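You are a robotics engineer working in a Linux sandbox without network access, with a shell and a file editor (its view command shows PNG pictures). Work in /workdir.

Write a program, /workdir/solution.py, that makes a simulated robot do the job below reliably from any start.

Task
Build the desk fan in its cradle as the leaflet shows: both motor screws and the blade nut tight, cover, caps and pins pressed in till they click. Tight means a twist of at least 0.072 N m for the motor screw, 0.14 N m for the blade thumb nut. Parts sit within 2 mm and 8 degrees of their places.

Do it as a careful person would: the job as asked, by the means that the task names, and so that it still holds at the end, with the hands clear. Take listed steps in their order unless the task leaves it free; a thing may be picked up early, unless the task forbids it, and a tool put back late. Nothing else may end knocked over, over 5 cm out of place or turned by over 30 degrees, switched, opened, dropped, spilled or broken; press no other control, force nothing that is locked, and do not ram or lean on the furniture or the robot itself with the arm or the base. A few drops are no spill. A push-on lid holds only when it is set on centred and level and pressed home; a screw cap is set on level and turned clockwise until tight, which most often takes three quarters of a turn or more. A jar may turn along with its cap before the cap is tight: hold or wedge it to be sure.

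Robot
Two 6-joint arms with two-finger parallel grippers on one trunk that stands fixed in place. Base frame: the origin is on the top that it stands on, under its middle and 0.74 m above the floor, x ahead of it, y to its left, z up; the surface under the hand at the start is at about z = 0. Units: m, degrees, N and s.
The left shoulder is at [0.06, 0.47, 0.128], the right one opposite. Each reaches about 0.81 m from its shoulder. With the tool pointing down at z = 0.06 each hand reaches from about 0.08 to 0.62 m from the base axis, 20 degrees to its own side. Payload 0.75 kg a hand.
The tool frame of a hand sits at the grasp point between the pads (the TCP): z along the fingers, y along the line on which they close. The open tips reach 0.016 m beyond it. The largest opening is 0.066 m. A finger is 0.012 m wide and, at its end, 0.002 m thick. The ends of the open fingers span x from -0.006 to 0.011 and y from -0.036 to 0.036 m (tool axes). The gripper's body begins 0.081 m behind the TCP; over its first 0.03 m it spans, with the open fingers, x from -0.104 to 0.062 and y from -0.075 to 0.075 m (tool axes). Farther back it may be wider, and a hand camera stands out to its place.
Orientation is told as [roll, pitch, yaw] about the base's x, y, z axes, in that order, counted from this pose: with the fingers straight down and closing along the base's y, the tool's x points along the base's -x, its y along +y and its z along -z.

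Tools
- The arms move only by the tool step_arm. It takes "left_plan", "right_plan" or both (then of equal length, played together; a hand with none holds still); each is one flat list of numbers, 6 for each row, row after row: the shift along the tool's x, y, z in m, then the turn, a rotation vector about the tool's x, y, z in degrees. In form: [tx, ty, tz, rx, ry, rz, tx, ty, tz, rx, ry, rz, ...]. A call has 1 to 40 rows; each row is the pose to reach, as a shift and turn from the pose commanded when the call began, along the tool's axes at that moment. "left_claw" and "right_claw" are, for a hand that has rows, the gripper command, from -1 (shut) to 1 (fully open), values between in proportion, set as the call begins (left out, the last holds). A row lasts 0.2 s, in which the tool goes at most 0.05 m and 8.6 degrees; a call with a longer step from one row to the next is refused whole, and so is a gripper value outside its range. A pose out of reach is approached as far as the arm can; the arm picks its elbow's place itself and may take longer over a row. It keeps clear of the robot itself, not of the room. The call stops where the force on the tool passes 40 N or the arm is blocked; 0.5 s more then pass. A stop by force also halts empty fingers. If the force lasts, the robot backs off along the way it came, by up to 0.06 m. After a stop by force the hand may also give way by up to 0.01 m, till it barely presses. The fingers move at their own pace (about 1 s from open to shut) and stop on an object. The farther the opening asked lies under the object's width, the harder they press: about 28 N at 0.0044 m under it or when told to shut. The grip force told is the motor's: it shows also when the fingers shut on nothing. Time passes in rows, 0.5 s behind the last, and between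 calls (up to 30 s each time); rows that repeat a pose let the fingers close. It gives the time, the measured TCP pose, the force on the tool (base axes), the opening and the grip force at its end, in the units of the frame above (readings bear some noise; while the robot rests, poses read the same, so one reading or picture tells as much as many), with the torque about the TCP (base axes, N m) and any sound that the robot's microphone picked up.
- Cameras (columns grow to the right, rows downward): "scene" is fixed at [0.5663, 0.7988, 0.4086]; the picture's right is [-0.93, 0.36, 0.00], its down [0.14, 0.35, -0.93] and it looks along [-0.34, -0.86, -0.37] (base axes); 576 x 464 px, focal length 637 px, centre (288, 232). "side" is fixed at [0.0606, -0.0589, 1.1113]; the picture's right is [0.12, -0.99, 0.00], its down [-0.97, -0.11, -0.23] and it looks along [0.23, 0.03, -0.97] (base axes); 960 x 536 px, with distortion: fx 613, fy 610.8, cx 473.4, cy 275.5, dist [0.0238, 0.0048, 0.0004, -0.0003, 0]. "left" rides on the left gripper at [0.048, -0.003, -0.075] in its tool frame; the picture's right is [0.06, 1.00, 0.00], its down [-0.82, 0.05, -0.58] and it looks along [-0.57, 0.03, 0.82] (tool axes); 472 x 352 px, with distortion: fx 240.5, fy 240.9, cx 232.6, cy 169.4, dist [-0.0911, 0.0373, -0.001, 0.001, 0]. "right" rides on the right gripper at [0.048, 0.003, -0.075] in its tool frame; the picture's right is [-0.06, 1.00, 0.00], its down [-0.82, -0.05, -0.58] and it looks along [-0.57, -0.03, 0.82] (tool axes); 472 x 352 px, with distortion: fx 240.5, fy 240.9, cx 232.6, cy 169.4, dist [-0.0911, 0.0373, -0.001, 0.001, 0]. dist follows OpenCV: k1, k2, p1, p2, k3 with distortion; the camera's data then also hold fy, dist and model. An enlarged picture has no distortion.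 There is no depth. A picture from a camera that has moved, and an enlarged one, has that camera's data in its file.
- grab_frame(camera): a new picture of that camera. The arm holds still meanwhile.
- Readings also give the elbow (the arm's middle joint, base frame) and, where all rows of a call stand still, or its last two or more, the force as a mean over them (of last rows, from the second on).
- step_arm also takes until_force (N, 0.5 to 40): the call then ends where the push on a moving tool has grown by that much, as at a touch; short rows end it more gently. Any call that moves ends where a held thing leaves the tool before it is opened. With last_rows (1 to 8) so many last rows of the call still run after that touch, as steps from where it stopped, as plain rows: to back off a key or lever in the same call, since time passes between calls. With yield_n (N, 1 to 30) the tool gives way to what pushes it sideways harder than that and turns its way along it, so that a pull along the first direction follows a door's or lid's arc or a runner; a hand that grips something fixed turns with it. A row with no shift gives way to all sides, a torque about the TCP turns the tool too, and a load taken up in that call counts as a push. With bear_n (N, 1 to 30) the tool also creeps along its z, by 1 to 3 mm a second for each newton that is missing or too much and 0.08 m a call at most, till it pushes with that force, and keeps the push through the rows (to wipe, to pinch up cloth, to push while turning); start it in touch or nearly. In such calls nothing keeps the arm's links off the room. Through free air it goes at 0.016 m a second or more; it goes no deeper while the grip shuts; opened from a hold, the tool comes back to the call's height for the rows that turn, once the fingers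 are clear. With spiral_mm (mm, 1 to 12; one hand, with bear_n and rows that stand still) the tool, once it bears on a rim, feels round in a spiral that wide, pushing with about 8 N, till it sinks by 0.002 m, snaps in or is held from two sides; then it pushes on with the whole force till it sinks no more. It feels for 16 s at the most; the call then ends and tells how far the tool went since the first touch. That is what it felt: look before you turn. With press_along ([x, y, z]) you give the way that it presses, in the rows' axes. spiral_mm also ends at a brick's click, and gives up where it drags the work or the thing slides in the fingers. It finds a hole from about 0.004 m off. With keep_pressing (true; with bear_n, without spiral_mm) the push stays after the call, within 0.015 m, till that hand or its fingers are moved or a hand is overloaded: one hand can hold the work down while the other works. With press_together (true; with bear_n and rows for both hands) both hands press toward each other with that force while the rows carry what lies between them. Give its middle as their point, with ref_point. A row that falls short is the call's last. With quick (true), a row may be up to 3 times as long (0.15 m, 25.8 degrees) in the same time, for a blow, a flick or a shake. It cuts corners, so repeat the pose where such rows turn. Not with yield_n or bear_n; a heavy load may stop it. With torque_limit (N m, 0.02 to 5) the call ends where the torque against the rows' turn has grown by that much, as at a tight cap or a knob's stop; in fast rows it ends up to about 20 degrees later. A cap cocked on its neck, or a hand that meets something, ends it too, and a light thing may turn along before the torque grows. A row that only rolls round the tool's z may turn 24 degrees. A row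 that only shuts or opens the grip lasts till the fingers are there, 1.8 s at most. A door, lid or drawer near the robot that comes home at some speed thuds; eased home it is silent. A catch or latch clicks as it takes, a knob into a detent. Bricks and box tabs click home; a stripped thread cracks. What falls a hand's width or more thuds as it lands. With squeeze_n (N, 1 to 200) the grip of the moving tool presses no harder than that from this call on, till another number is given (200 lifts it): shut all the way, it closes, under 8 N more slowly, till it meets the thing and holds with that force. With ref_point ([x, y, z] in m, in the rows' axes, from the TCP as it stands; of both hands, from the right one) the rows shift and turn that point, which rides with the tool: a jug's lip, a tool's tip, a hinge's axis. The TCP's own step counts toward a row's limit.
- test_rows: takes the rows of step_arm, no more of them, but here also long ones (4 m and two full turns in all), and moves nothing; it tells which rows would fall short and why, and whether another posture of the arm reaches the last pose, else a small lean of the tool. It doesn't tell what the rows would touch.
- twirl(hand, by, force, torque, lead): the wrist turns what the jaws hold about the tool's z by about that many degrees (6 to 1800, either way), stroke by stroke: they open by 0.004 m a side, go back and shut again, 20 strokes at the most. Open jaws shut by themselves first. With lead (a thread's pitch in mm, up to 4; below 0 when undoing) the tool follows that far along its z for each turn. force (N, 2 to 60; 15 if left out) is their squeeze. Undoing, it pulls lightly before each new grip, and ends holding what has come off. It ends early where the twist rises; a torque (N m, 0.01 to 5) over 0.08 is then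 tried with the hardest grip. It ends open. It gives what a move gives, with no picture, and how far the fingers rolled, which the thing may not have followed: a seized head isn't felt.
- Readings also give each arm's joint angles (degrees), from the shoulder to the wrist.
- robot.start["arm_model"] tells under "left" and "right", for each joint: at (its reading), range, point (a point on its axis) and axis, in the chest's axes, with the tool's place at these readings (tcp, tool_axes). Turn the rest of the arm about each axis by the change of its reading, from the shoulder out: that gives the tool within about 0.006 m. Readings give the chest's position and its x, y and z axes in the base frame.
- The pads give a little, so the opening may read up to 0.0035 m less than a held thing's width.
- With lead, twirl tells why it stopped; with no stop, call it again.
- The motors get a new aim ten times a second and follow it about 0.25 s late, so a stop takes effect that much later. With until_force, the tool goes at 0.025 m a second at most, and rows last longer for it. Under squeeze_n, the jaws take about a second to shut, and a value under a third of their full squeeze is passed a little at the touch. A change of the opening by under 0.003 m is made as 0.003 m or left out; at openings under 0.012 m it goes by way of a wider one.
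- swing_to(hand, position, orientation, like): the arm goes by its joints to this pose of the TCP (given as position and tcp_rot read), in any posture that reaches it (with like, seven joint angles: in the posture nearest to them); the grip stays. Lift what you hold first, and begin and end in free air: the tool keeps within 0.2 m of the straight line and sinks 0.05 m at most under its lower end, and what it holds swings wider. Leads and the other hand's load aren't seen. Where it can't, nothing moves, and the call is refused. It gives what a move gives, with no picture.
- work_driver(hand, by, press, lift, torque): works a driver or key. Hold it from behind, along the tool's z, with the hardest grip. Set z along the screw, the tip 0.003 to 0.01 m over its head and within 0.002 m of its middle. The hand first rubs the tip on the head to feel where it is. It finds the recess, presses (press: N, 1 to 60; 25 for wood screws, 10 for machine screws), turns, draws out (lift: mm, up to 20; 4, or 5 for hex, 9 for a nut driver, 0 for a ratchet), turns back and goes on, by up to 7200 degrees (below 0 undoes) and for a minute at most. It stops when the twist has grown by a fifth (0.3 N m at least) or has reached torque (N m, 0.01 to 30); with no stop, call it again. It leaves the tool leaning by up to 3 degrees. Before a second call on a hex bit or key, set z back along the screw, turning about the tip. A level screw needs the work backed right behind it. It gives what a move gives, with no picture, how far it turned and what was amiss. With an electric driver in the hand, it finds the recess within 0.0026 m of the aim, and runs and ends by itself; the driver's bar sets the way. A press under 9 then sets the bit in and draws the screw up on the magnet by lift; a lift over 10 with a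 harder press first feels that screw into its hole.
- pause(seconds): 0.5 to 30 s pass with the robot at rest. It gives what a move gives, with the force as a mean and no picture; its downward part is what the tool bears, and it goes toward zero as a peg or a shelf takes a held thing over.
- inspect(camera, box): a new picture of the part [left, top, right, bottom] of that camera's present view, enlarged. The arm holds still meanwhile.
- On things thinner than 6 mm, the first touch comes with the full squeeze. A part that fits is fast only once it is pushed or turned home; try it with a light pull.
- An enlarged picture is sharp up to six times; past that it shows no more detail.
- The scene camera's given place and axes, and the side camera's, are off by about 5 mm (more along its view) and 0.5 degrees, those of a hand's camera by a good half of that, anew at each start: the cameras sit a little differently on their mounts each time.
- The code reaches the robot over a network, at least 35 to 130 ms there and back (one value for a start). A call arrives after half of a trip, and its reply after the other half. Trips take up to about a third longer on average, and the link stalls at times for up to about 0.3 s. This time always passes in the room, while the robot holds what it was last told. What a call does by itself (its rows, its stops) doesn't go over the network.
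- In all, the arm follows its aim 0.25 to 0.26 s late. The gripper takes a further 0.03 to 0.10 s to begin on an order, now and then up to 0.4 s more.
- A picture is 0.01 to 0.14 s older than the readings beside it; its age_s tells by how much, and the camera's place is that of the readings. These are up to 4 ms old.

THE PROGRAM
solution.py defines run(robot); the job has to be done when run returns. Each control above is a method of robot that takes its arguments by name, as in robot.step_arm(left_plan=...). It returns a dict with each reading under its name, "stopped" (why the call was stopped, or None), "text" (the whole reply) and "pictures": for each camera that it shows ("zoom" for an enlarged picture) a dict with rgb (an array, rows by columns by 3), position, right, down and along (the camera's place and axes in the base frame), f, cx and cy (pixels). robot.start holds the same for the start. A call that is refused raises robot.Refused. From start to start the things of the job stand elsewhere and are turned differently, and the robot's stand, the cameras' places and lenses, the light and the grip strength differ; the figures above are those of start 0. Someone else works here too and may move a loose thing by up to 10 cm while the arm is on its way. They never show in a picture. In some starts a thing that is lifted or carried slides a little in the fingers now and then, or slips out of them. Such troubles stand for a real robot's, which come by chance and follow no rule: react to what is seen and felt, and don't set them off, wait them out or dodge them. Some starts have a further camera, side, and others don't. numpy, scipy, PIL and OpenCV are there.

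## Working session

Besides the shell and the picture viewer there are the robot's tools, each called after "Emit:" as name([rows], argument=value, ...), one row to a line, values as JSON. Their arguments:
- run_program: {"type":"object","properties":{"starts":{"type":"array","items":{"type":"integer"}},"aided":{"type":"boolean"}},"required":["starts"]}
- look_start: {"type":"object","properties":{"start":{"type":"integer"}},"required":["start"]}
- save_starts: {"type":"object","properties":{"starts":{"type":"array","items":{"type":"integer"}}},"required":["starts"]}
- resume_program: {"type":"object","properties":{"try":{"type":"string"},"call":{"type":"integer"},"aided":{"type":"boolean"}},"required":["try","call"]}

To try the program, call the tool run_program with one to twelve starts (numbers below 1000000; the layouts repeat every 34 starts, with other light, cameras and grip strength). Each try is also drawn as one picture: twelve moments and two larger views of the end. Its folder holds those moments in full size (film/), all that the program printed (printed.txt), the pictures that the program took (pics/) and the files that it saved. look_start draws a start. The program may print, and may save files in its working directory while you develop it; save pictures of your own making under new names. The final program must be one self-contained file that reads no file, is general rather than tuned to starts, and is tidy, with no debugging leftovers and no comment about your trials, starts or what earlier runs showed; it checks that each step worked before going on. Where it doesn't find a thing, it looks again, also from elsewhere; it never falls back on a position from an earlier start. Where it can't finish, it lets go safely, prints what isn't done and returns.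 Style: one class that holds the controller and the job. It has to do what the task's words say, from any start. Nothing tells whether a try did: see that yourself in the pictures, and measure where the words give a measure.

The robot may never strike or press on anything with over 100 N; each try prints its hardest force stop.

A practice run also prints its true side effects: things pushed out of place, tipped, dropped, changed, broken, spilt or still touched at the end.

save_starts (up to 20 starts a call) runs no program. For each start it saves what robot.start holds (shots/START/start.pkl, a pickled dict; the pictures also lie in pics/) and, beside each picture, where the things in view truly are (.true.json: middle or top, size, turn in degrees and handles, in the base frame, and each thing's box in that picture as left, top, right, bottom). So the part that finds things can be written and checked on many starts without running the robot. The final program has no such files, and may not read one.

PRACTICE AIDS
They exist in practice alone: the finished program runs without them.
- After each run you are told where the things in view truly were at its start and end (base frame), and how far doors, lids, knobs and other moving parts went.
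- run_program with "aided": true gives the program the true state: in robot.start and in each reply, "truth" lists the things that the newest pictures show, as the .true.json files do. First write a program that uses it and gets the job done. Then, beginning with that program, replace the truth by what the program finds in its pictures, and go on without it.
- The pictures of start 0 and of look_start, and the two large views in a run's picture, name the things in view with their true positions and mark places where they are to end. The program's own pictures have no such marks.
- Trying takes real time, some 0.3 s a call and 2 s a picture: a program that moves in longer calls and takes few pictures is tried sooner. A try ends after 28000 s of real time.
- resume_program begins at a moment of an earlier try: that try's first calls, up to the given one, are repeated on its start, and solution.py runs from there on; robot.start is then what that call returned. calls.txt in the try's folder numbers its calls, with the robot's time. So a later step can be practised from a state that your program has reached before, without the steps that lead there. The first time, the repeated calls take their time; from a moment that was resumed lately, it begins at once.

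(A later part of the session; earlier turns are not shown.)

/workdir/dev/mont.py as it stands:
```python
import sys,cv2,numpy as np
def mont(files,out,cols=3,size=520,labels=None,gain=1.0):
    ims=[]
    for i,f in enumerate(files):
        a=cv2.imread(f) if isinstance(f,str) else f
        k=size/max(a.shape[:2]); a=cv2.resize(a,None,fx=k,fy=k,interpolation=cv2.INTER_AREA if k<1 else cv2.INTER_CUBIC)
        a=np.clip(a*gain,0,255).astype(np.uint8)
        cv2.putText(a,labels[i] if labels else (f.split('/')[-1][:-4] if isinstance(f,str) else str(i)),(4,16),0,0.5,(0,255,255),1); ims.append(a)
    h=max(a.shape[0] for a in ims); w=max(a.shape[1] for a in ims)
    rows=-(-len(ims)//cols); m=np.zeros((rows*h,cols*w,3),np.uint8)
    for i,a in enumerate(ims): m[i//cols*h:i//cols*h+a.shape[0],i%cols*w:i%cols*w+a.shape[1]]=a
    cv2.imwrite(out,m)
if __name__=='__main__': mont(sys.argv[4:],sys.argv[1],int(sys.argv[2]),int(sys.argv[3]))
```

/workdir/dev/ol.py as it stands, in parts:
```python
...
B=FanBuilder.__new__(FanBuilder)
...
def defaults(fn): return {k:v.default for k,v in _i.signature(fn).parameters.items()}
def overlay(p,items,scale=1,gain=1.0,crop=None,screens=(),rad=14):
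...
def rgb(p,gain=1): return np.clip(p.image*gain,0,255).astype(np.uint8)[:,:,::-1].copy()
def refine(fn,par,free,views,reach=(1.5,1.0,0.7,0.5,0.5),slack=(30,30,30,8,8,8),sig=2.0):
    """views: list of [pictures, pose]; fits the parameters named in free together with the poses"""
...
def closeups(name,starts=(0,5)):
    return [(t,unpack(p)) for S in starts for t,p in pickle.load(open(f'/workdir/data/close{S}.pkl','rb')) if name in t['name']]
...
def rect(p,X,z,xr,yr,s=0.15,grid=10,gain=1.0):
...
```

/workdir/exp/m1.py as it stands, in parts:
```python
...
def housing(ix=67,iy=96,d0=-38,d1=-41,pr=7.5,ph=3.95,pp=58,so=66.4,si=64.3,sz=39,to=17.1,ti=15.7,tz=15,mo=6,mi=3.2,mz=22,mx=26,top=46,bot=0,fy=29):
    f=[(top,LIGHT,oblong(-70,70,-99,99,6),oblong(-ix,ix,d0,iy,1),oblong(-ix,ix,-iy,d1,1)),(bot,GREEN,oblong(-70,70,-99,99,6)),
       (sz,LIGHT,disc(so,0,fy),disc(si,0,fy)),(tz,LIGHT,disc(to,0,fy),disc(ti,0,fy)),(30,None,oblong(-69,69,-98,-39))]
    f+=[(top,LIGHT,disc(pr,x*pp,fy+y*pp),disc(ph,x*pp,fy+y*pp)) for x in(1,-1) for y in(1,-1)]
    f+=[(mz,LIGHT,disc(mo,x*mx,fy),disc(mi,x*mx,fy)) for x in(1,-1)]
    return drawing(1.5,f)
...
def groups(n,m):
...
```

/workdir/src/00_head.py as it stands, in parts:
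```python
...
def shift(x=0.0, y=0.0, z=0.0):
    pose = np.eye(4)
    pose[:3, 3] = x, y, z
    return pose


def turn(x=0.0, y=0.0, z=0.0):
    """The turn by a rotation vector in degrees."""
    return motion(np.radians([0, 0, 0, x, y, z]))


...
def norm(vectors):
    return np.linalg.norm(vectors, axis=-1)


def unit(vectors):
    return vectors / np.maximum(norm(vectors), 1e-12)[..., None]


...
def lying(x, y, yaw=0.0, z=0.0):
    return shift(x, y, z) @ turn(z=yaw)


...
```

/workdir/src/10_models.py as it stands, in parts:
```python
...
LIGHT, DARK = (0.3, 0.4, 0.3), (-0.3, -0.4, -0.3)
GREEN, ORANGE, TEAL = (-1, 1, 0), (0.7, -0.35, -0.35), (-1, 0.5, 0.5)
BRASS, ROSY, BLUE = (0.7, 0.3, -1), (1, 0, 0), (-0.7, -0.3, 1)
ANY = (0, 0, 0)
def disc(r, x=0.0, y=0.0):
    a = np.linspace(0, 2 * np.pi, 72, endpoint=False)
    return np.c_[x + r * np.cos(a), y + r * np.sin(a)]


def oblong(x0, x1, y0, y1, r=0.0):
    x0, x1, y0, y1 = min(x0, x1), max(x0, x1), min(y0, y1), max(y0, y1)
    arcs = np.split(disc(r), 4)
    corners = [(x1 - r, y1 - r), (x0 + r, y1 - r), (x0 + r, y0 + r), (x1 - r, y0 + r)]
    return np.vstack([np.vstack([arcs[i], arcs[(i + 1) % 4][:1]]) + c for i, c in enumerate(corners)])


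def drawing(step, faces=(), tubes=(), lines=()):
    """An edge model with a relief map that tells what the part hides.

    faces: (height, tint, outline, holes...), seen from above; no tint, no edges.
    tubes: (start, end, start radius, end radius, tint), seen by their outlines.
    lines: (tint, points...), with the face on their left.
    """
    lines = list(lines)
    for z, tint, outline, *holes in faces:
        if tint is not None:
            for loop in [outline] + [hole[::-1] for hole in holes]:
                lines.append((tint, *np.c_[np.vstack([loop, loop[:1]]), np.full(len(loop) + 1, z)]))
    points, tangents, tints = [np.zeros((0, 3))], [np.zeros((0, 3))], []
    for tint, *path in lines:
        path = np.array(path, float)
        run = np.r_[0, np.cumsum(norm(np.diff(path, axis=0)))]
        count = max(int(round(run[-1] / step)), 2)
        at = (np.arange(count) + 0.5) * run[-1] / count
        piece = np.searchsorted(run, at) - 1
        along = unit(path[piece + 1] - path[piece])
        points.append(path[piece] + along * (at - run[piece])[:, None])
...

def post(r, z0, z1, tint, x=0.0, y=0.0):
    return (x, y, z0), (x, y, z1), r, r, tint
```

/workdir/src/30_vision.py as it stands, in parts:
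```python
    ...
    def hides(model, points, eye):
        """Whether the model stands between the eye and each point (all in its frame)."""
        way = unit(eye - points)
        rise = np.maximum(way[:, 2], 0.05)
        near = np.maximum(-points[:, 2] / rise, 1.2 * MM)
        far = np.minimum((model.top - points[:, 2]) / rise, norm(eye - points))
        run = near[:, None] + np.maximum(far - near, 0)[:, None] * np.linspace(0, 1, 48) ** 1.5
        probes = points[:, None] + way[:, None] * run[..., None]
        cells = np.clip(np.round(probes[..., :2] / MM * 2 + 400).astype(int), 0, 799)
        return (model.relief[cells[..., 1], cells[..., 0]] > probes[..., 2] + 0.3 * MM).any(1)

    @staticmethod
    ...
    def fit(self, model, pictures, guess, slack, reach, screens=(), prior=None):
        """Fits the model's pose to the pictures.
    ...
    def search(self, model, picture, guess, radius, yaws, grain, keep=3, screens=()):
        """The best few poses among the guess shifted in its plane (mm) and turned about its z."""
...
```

```bash
cd /workdir && cat > exp/v1.py <<'E'
import sys; sys.path.insert(0,'/workdir/dev')
from ol import *
L=cv2.imread('data/leaf.png')
ims=[L[620:790,660:830],L[520:575,835:900]]
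for n in('board','guard'):
    C=closeups(n,(5,)); print([ (t['yaw'],t['size']) for t,p in C]); ims+=[rgb(p,1.3) for t,p in C[:2]]
mont(ims,'v/a.png',3,560)
E
python3 exp/v1.py
```

```text
[(-54.0, [0.044, 0.034, 0.028]), (-54.0, [0.044, 0.034, 0.028]), (-54.0, [0.044, 0.034, 0.028])]
[(-141.0, [0.14, 0.14, 0.028]), (-141.0, [0.14, 0.14, 0.028]), (-141.0, [0.14, 0.14, 0.028])]
```

View /workdir/v/a.png

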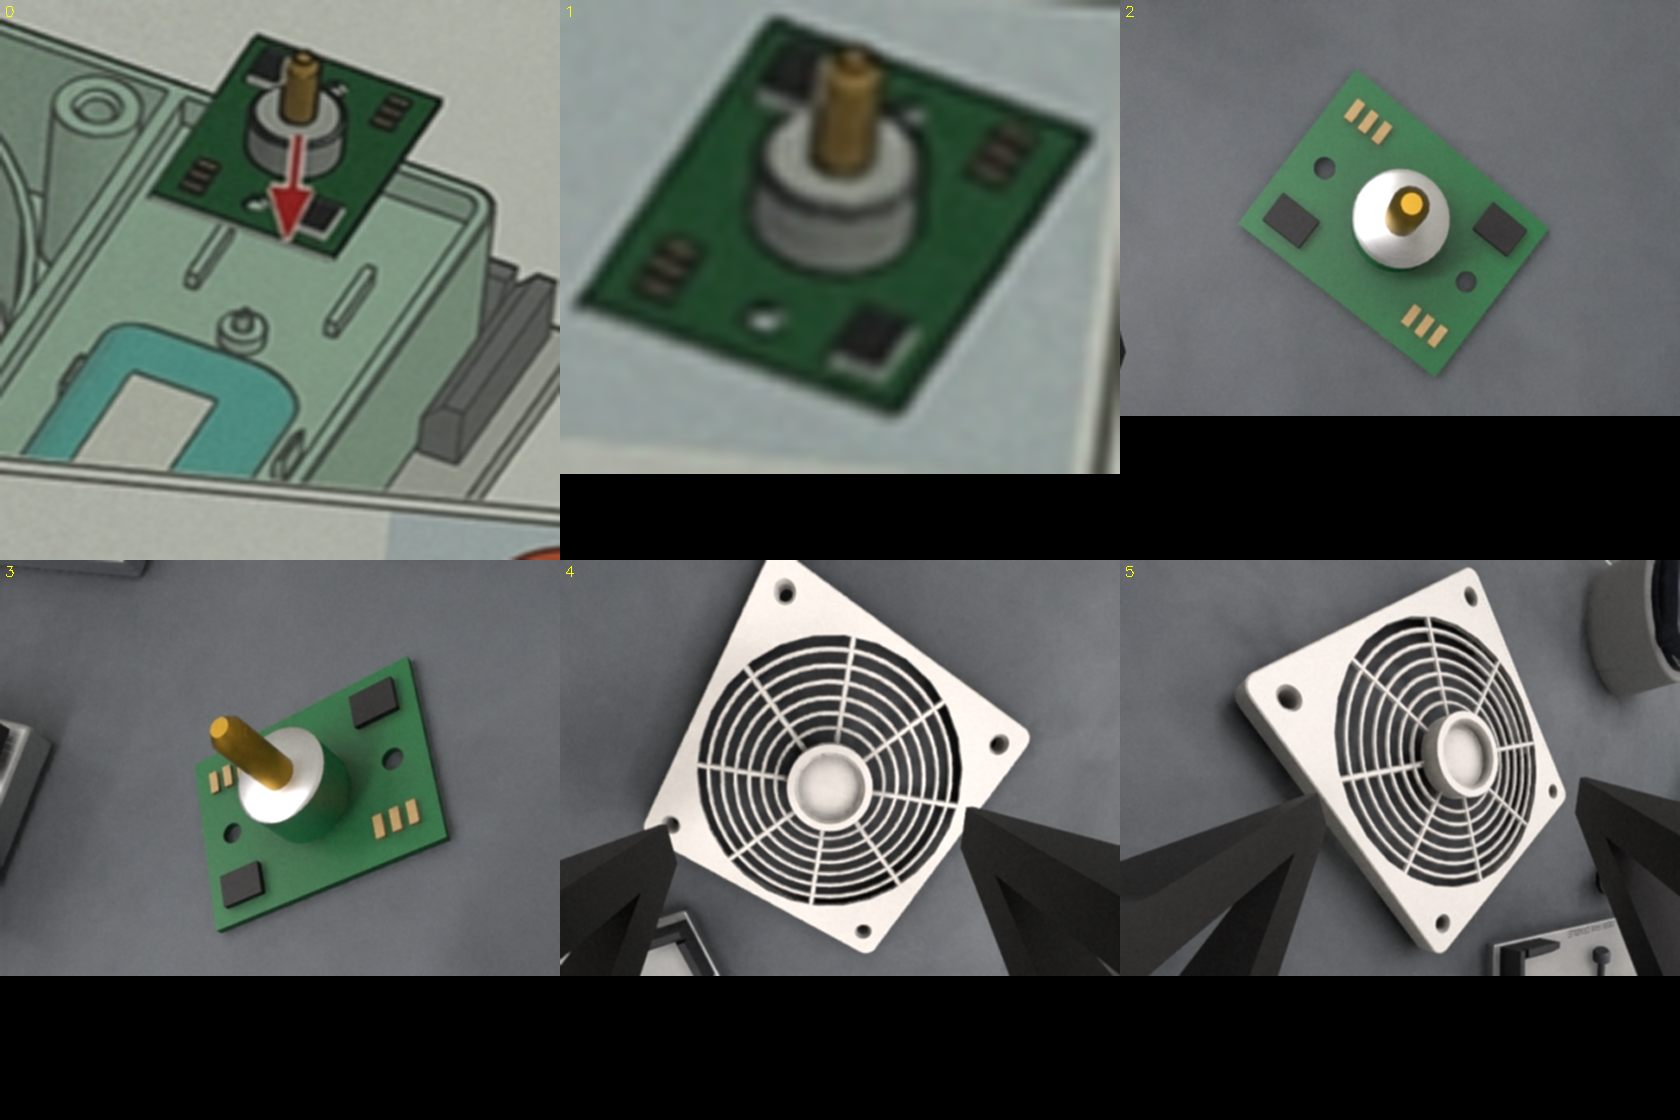

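```bash
cd /workdir && df -h . | tail -1 && du -sh runs/013_start0 && ls runs/013_start0 && cat > exp/v2.py <<'E'
import sys; sys.path.insert(0,'/workdir/dev'); sys.path.insert(0,'/workdir/exp')
from m1 import *
m=housing(); V=groups('housing',m); ims=[]
for P,X,r in V:
    for p in P[1:]: ims.append(rect(p,X,36,(-75,75),(-104,-30),0.18,10,1.2))
mont(ims,'v/a.png',2,830)
E
python3 exp/v2.py
```

```text
/dev/vda        252G  2.4G   79G   3% /
28M	runs/013_start0
calls.txt
fan_built.py
film
film.png
log.txt
pics
printed.txt
solution.py
```

View /workdir/v/a.png

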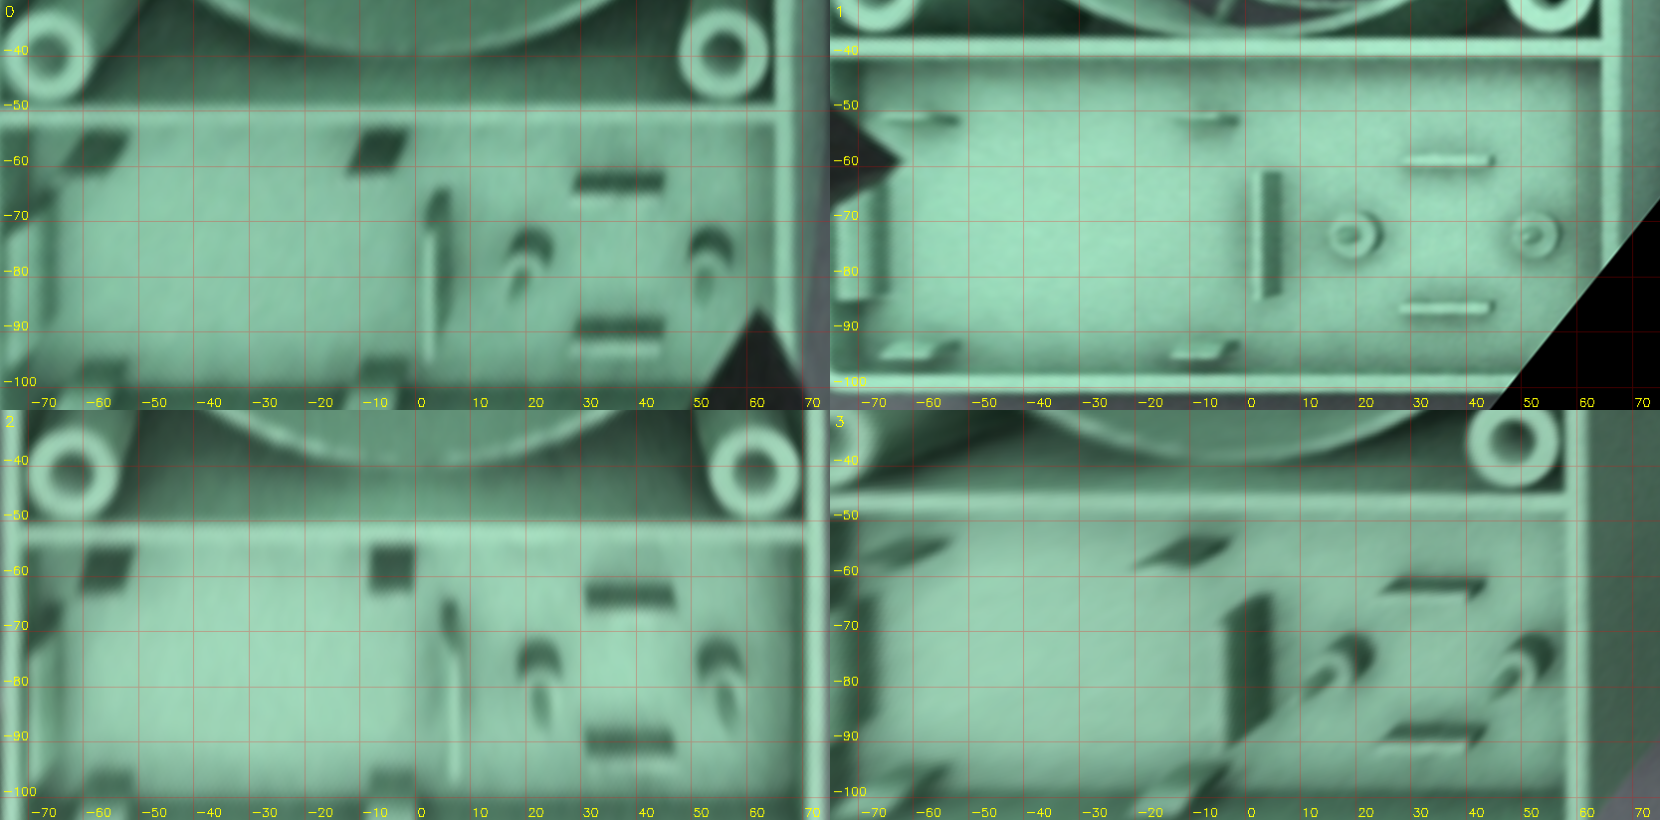

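```bash
cd /workdir
python3 - <<'E'
import re
s=open('src/10_models.py').read()
s=s.replace('''def post(r, z0, z1, tint, x=0.0, y=0.0):
    return (x, y, z0), (x, y, z1), r, r, tint
''','''def post(r, z0, z1, tint, x=0.0, y=0.0):
    return (x, y, z0), (x, y, z1), r, r, tint


def rim(tint, z, loop):
    return (tint, *np.c_[np.vstack([loop, loop[:1]]), np.full(len(loop) + 1, z)])


def round_about(points, count):
    """Copies of the points, turned evenly about z."""
    points = np.array(points, float)
    return [points @ turn(z=360 * i / count)[:points.shape[1], :points.shape[1]].T for i in range(count)]
''')
s=s.replace('''            for loop in [outline] + [hole[::-1] for hole in holes]:
                lines.append((tint, *np.c_[np.vstack([loop, loop[:1]]), np.full(len(loop) + 1, z)]))
''','''            lines += [rim(tint, z, loop) for loop in [outline] + [hole[::-1] for hole in holes]]
''')
open('src/10_models.py','w').write(s.rstrip('\n')+'\n')
s=open('src/30_vision.py').read()
s=s.replace('''        way = unit(eye - points)
        rise =''','''        way = unit(eye - points)
        if not model.top:
            probes, hidden = points[:, None] + way[:, None] * np.arange(0.8, 34, 1.2)[:, None] * MM, False
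            for a, b, ra, rb, _ in model.tubes:
                share = (probes - a) @ (b - a) / norm(b - a) ** 2
                off = norm(probes - a - share[..., None] * (b - a))
                hidden |= ((share > 0) & (share < 1) & (off < ra + (rb - ra) * share - 0.35 * MM)).any(1)
            return hidden
        rise =''')
open('src/30_vision.py','w').write(s)
E
cat > src/12_parts.py <<'E'


CORNERS = list(itertools.product((1, -1), repeat=2))


def cradle_drawing():
    faces, tubes, lines = [(8, LIGHT, oblong(-79.5, 79.5, -111.5, 111.5)), (5.8, LIGHT, oblong(116.9, 149.2, -118, 118))], [], []
    for a, b in CORNERS:
        bracket = np.array([(77.65, 68.4), (77.65, 106.8), (40.4, 106.8), (40.4, 99.95), (70.8, 99.95), (70.8, 68.4)]) * (a, b)
        faces += [(8, DARK, bracket[::a * b]), (17, None, bracket)]
        lines.append((DARK, *np.c_[bracket[:3], [24.2] * 3][::a * b]))
    for y in range(-100, 101, 40):
        faces += [(30, None, disc(6.8, 133.05, y)), (5.8, DARK, disc(6.8, 133.05, y))]
        tubes.append(post(6.8, 5.8, 30, DARK, 133.05, y))
    return drawing(2.5, faces, tubes, lines)


def housing_drawing():
    shell = oblong(-70, 70, -99, 99, 6)
    faces = [(46, LIGHT, shell, oblong(-66.8, 66.8, -37.8, 95.7, 1), oblong(-66.8, 66.8, -95.7, -41, 1)),
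             (0.9, GREEN, shell), (39, None, oblong(-69, 69, -98, -39)),
             (38.2, LIGHT, disc(66.6, 0, 29), disc(64.15, 0, 29)), (15.1, LIGHT, disc(17.3, 0, 29), disc(15, 0, 29))]
    faces += [(46, LIGHT, disc(7.5, 58 * a, 29 + 58 * b), disc(3.5, 58 * a, 29 + 58 * b)) for a, b in CORNERS]
    faces += [(22.2, LIGHT, disc(6.1, x, 29), disc(2.8, x, 29)) for x in (26, -26)]
    return drawing(1.5, faces)


def motor_drawing():
    ear = disc(7.2, 26)[np.r_[-22:23]]
    faces = [(24.3, ANY, disc(13.2)), (24.3, None, disc(14)), (27.1, BRASS, disc(5.9)), (46, None, disc(3)), (0, DARK, disc(14))]
    lines = []
    for s in (1, -1):
        faces.append((21.4, None, s * np.vstack([(10, -9.1), (20, -7.1), ear, (20, 7.1), (10, 9.1)]), disc(3.3, 26 * s)))
        lines += [(LIGHT, *np.c_[s * ear, [21.4] * len(ear)]), rim(LIGHT, 21.4, disc(3.3, 26 * s)[::-1]),
                  (LIGHT, (12 * s, -9.1 * s, 21.4), (20 * s, -7.1 * s, 21.4)),
                  (LIGHT, (20 * s, 7.1 * s, 21.4), (12 * s, 9.1 * s, 21.4))]
    return drawing(1, faces, [post(3, 29, 44, ANY)], lines)


def screw_drawing():
    return drawing(0.5, (), [post(4.5, 12.9, 16, ANY), post(2.5, 1, 12.9, ANY)],
                   [rim(ANY, 17, disc(3.7)), rim(ANY, 16, disc(4.5)), rim(ANY, 12.9, disc(4.5))])


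def rotor_drawing():
    blade = [(27, -17, 1.6), (49.2, -22.2, 1.6), (59.2, -14.7, 1.6), (59.9, 11.9, 10), (51.2, 16.9, 10), (13, 0.6, 10)]
    lines = [(LIGHT, *edge) for edge in round_about(blade, 5) + round_about(np.c_[disc(13)[1:11], [10] * 10], 5)]
    faces = [(6, None, face) for face in round_about([(13, -4), (56, 0), (59.9, 11.9), (51.2, 16.9), (13, 0.6)], 5)]
    return drawing(1.5, faces + [(10, None, disc(13))], (), lines + [rim(LIGHT, 10, disc(3)[::-1])])


def nut_drawing():
    a = np.linspace(0, 2 * np.pi, 120, endpoint=False)
    lobes = (12.4 + 0.58 * np.cos(10 * a))[:, None] * np.c_[np.cos(a), np.sin(a)]
    return drawing(1, [(14, ORANGE, lobes), (2.5, ORANGE, lobes)], [post(12.8, 2.5, 14, ORANGE)])


def battery_drawing():
    return drawing(1.5, [(18, ROSY, oblong(-20.1, 20.1, -8.2, 8.2)), (17.5, None, oblong(-32.5, 32.5, -9.2, 9.2))],
                   [((-30, y, 9), (30, y, 9), 9.2, 9.2, TEAL) for y in (9.2, -9.2)])


def board_drawing():
    faces = [(1.6, GREEN, oblong(-22, 22, -17, 17), disc(1.9, 16), disc(1.9, -16)), (11, (1, -0.5, 0.5), disc(8.2)), (28, None, disc(2.9))]
    return drawing(1, faces, [post(2.9, 12, 25, BRASS)], [rim(BRASS, 28, disc(1.6))])


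def cover_drawing():
    shell = oblong(-70, 70, -28.5, 28.5, 6)
    return drawing(1.5, [(19, LIGHT, shell, disc(4.2, 38, -1.6)), (6, LIGHT, shell)])


def wheel_drawing():
    return drawing(1, [(13, ANY, disc(12.7)), (0, DARK, disc(13.9))], [post(13.9, 0, 12, DARK)])


def guard_drawing():
    shell = oblong(-70, 70, -70, 70, 6)
    faces = [(19, LIGHT, shell, disc(64.1), *[disc(4.4, 58.2 * a, 58.2 * b) for a, b in CORNERS]), (6, LIGHT, shell),
             (19, None, disc(65)), (28, None, disc(17))]
    return drawing(1.5, faces, (), [rim(LIGHT, 28, disc(16.6))])


def pin_drawing():
    tubes = [post(6.45, 23.5, 30.5, DARK), post(2.7, 2.6, 23.5, DARK), ((0, 0, 0), (0, 0, 2.6), 1.4, 2.7, DARK)]
    return drawing(0.8, (), tubes, [rim(ANY, 32, disc(5.4)), rim(ANY, 23.5, disc(6.45)), rim(ANY, 0, disc(1.4))])


def hub_drawing():
    pale = (0, 0.3, 0.7)
    return drawing(1.2, [(9.2, ORANGE, disc(19.1)), (5.8, ORANGE, disc(19.1))], (),
                   [rim(pale, 11, disc(11.4)), rim(pale, 11, disc(10.6)[::-1])])


def part(name, model, blocks, fold, hold, width, spare=16, closings=None):
    """A kind of part, with its origin in the middle of its underside.

    blocks: the room it takes, as in BENCH. fold: how often it repeats in a full turn (0: round).
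    hold: where the fingers' ends go; width: how wide it is there; spare: how much wider they open.
    closings: the turns about z of the line on which they close, from y.
    """
    balls = [np.c_[model.points, np.full(len(model.points), MM)][::max(len(model.points) // 70, 1)]]
    balls += [np.linspace((*a, ra), (*b, rb), 4) for a, b, ra, rb, _ in model.tubes]
    return SimpleNamespace(name=name, model=model, blocks=np.array(blocks, float), balls=np.vstack(balls), fold=fold,
                           hold=np.array(hold) * MM, width=width * MM, spare=spare * MM,
                           closings=np.arange(0, 360, 15) if closings is None else closings)


def round_block(r, top):
    return 0, 0, 0, r, r, r, top


CRADLE = cradle_drawing()
ACROSS = (0, 180)
HOUSING = part("housing", housing_drawing(), [(0, 0, 0, 70, 99, 6, 46)], 1, (0, 29, 6.5), 34.6,
               closings=(0, 180, 20, 160, 200, 340, 40, 140, 220, 320))
MOTOR = part("motor", motor_drawing(), [round_block(14, 27), (0, 0, 0, 33.2, 7.2, 7, 21.4), round_block(3, 46)], 2,
             (0, 0, 14.5), 28, closings=(0, 180, 12, 168, 192, 348))
SCREW = part("motor screw", screw_drawing(), [round_block(4.5, 17)], 0, (0, 0, 12.5), 9, 10)
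ROTOR = part("rotor", rotor_drawing(), [round_block(61, 10)], 5, (0, 0, 6), 26, 8, np.arange(-79, 280, 36))
NUT = part("blade nut", nut_drawing(), [round_block(13, 14)], 10, (0, 0, 4), 25.5, closings=np.arange(0, 360, 18))
BATTERY = part("battery", battery_drawing(), [(0, 0, 0, 33, 18.5, 6, 18)], 2, (0, 0, 5.5), 37, closings=ACROSS)
BOARD = part("speed board", board_drawing(), [(0, 0, 0, 22, 17, 0, 3), round_block(8.2, 11), round_block(3, 28)], 2,
             (0, 0, 4.5), 16.4, 12)
COVER = part("battery cover", cover_drawing(), [(0, 0, 0, 70, 28.5, 6, 19)], 1, (0, 0, 9), 57, 9, ACROSS)
WHEEL = part("speed wheel cap", wheel_drawing(), [round_block(14, 13)], 0, (0, 0, 4), 27.6)
GUARD = part("front guard", guard_drawing(), [(0, 0, 0, 70, 70, 6, 19), round_block(17, 28)], 4, (0, 0, 21.5), 34)
PIN = part("push pin", pin_drawing(), [round_block(6.5, 32)], 0, (0, 0, 27), 12.9, 10)
HUB = part("hub cap", hub_drawing(), [round_block(19.1, 11)], 0, (0, 0, 3.5), 38.2)
E
cat > exp/t4.py <<'E'
import sys; sys.path.insert(0,'/workdir/dev')
from ol import *
ims=[]
for n,P in dict(housing=HOUSING,eared=MOTOR,screw=SCREW,rotor=ROTOR,nut=NUT,pack=BATTERY,board=BOARD,cover=COVER,wheel=WHEEL,guard=GUARD,pin=PIN,hub=HUB).items():
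    sh=[]
    for t,p in closeups(n):
        X=lying(*t['w'][:2],t['yaw'],.021*(P is SCREW))
        if P is PIN: G=[lying(*t['w'][:2],y,t['w'][2])@turn(y=80)@shift(z=-.016) for y in range(0,360,20)]
        else: G=B.search(P.model,p,X,8,np.arange(0,360/P.fold,3) if P.fold>4 else (0,),1.)
        rs=[B.fit(P.model,[p],g,(8,8,1.5,1,1,5) if P is not PIN else (5,5,5,10,10,.1),3) for g in G]
        if rs:
            r=max(rs,key=lambda r:r.count); sh.append((r.share,p,r))
    print(n,np.array([s[0] for s in sh]))
    s,p,r=sh[1] if sh[1][0]>.3 else sh[-2]; ims.append(overlay(p,[(P.model,r.pose)],gain=1.3,crop=12,rad=20))
mont(ims,'v/a.png',4,400)
E
python3 exp/t4.py
```

```text
housing [0.99 0.97 0.97 0.98 0.98 0.94]
eared [0.95 0.86 0.86 0.92 0.81 0.82]
screw [0.89 0.89 0.85 0.86 0.84 0.84 0.65 0.83 0.85 0.92 0.83 0.8 ]
rotor [0.99 0.99 0.98 0.06 0.09 0.09]
nut [0.91 0.73 0.78 0.91 0.69 0.71]
pack [0.02 0.08 0.03 1.   1.   1.  ]
board [1.   0.99 0.97 1.   0.96 0.89]
cover [1.   1.   0.99 0.95 0.99]
wheel [0.75 0.91 0.83 0.79 0.85 0.71]
guard [0.89 0.89 0.91 0.89 0.91 0.89]
pin [0.93 0.9  0.91 0.67 0.6  0.62 0.98 0.97 0.92 0.95 0.86 0.87 0.89 0.95 0.87 0.89 0.91 0.69 0.61 0.44 0.86 0.84 0.85 0.72]
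hub [0.94 0.98 0.95 0.99 0.99]
```

View /workdir/v/a.png

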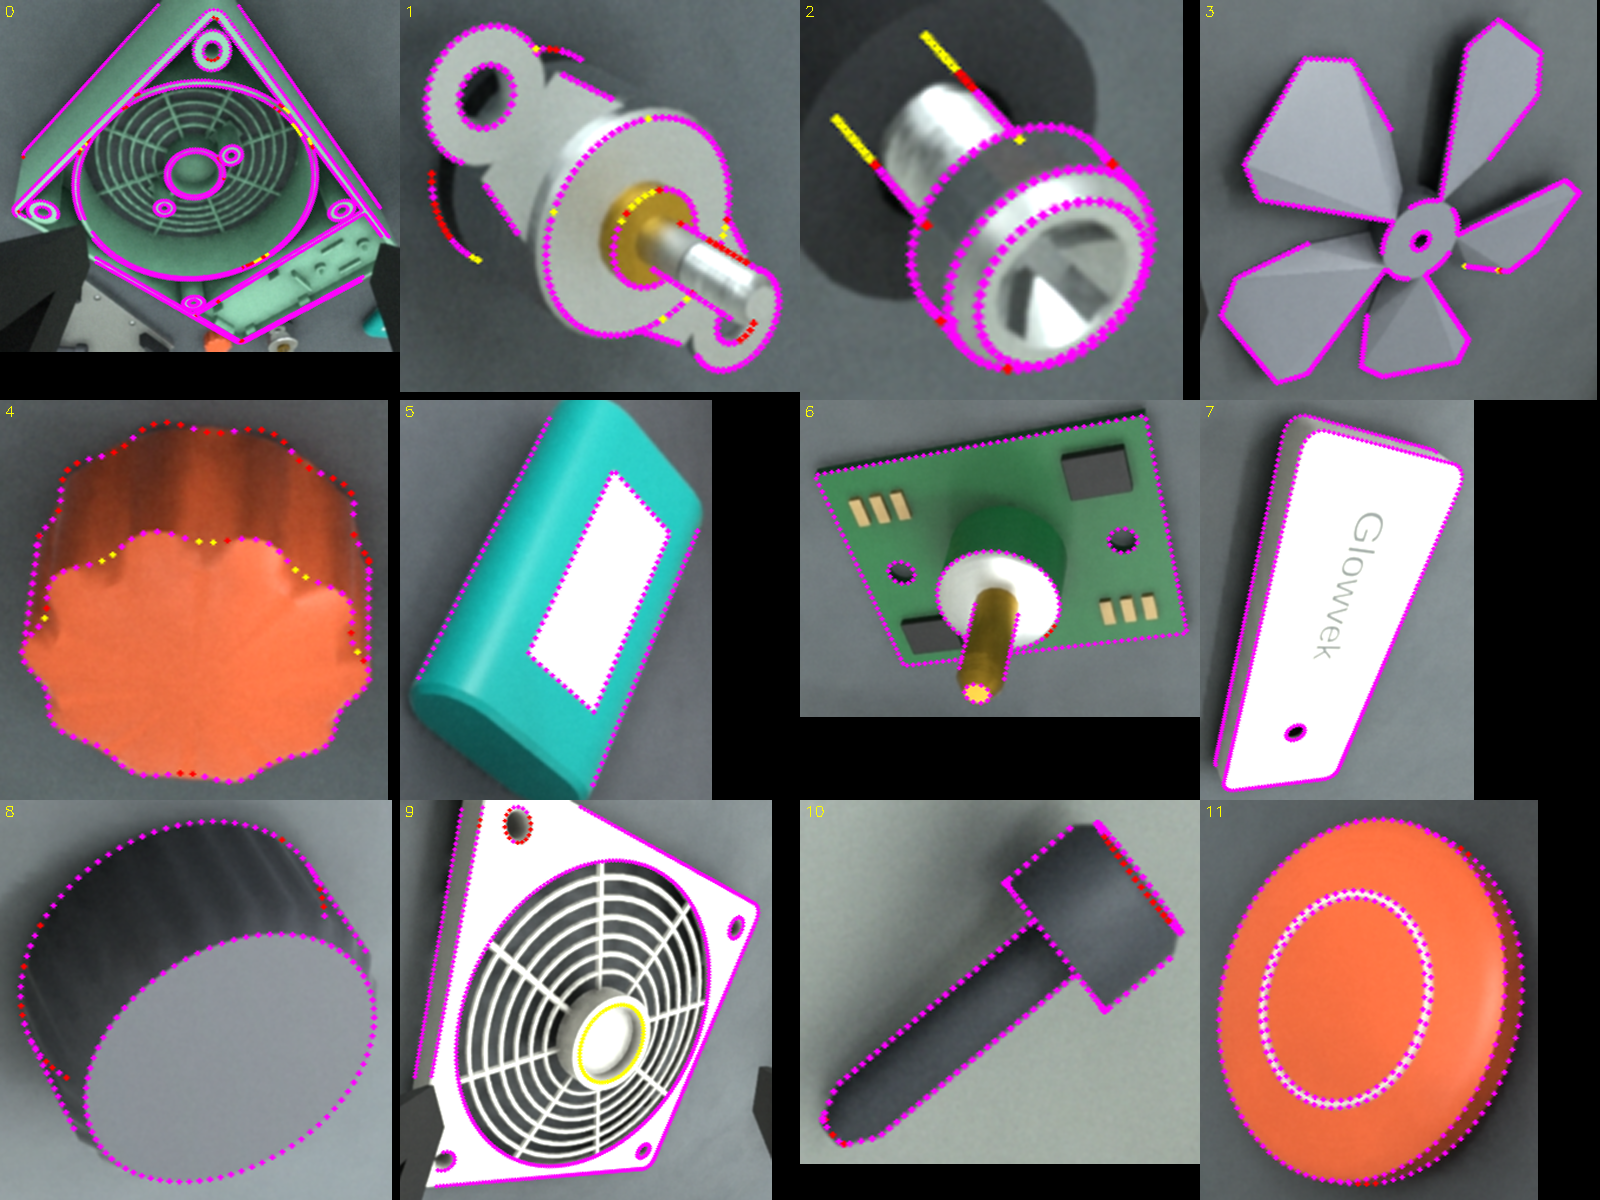

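```bash
cd /workdir && cat > exp/m3.py <<'E'
import sys; sys.path.insert(0,'/workdir/dev'); sys.path.insert(0,'/workdir/exp')
from m1 import *
def guard(ro=64.1,rh=19.8,ri=15.5,zh=28,p=58,ph=4.2):
    shell = oblong(-70, 70, -70, 70, 6)
    faces = [(19, LIGHT, shell, disc(ro), *[disc(ph, p * a, p * b) for a, b in CORNERS]), (6, LIGHT, shell),
             (19, None, disc(65)), (zh, LIGHT, disc(rh),disc(ri))]
    return drawing(1.5, faces)
V=groups('guard',guard()); par=refine(guard,defaults(guard),['ro','rh','ri','zh','p','ph'],V,reach=(2,1.5,1,.7,.5,.5))
ims=[rect(p,V[0][1],28,(-35,35),(-35,35),.12,10) for p in V[0][0]]
mont(ims,'v/a.png',3,480)
E
python3 exp/m3.py
```

```text
ro=64.15(0.02), rh=20.14(0.03), ri=16.52(0.03), zh=28.30(0.04), p=58.30(0.04), ph=4.38(0.04) | share [0.97, 0.79]
```

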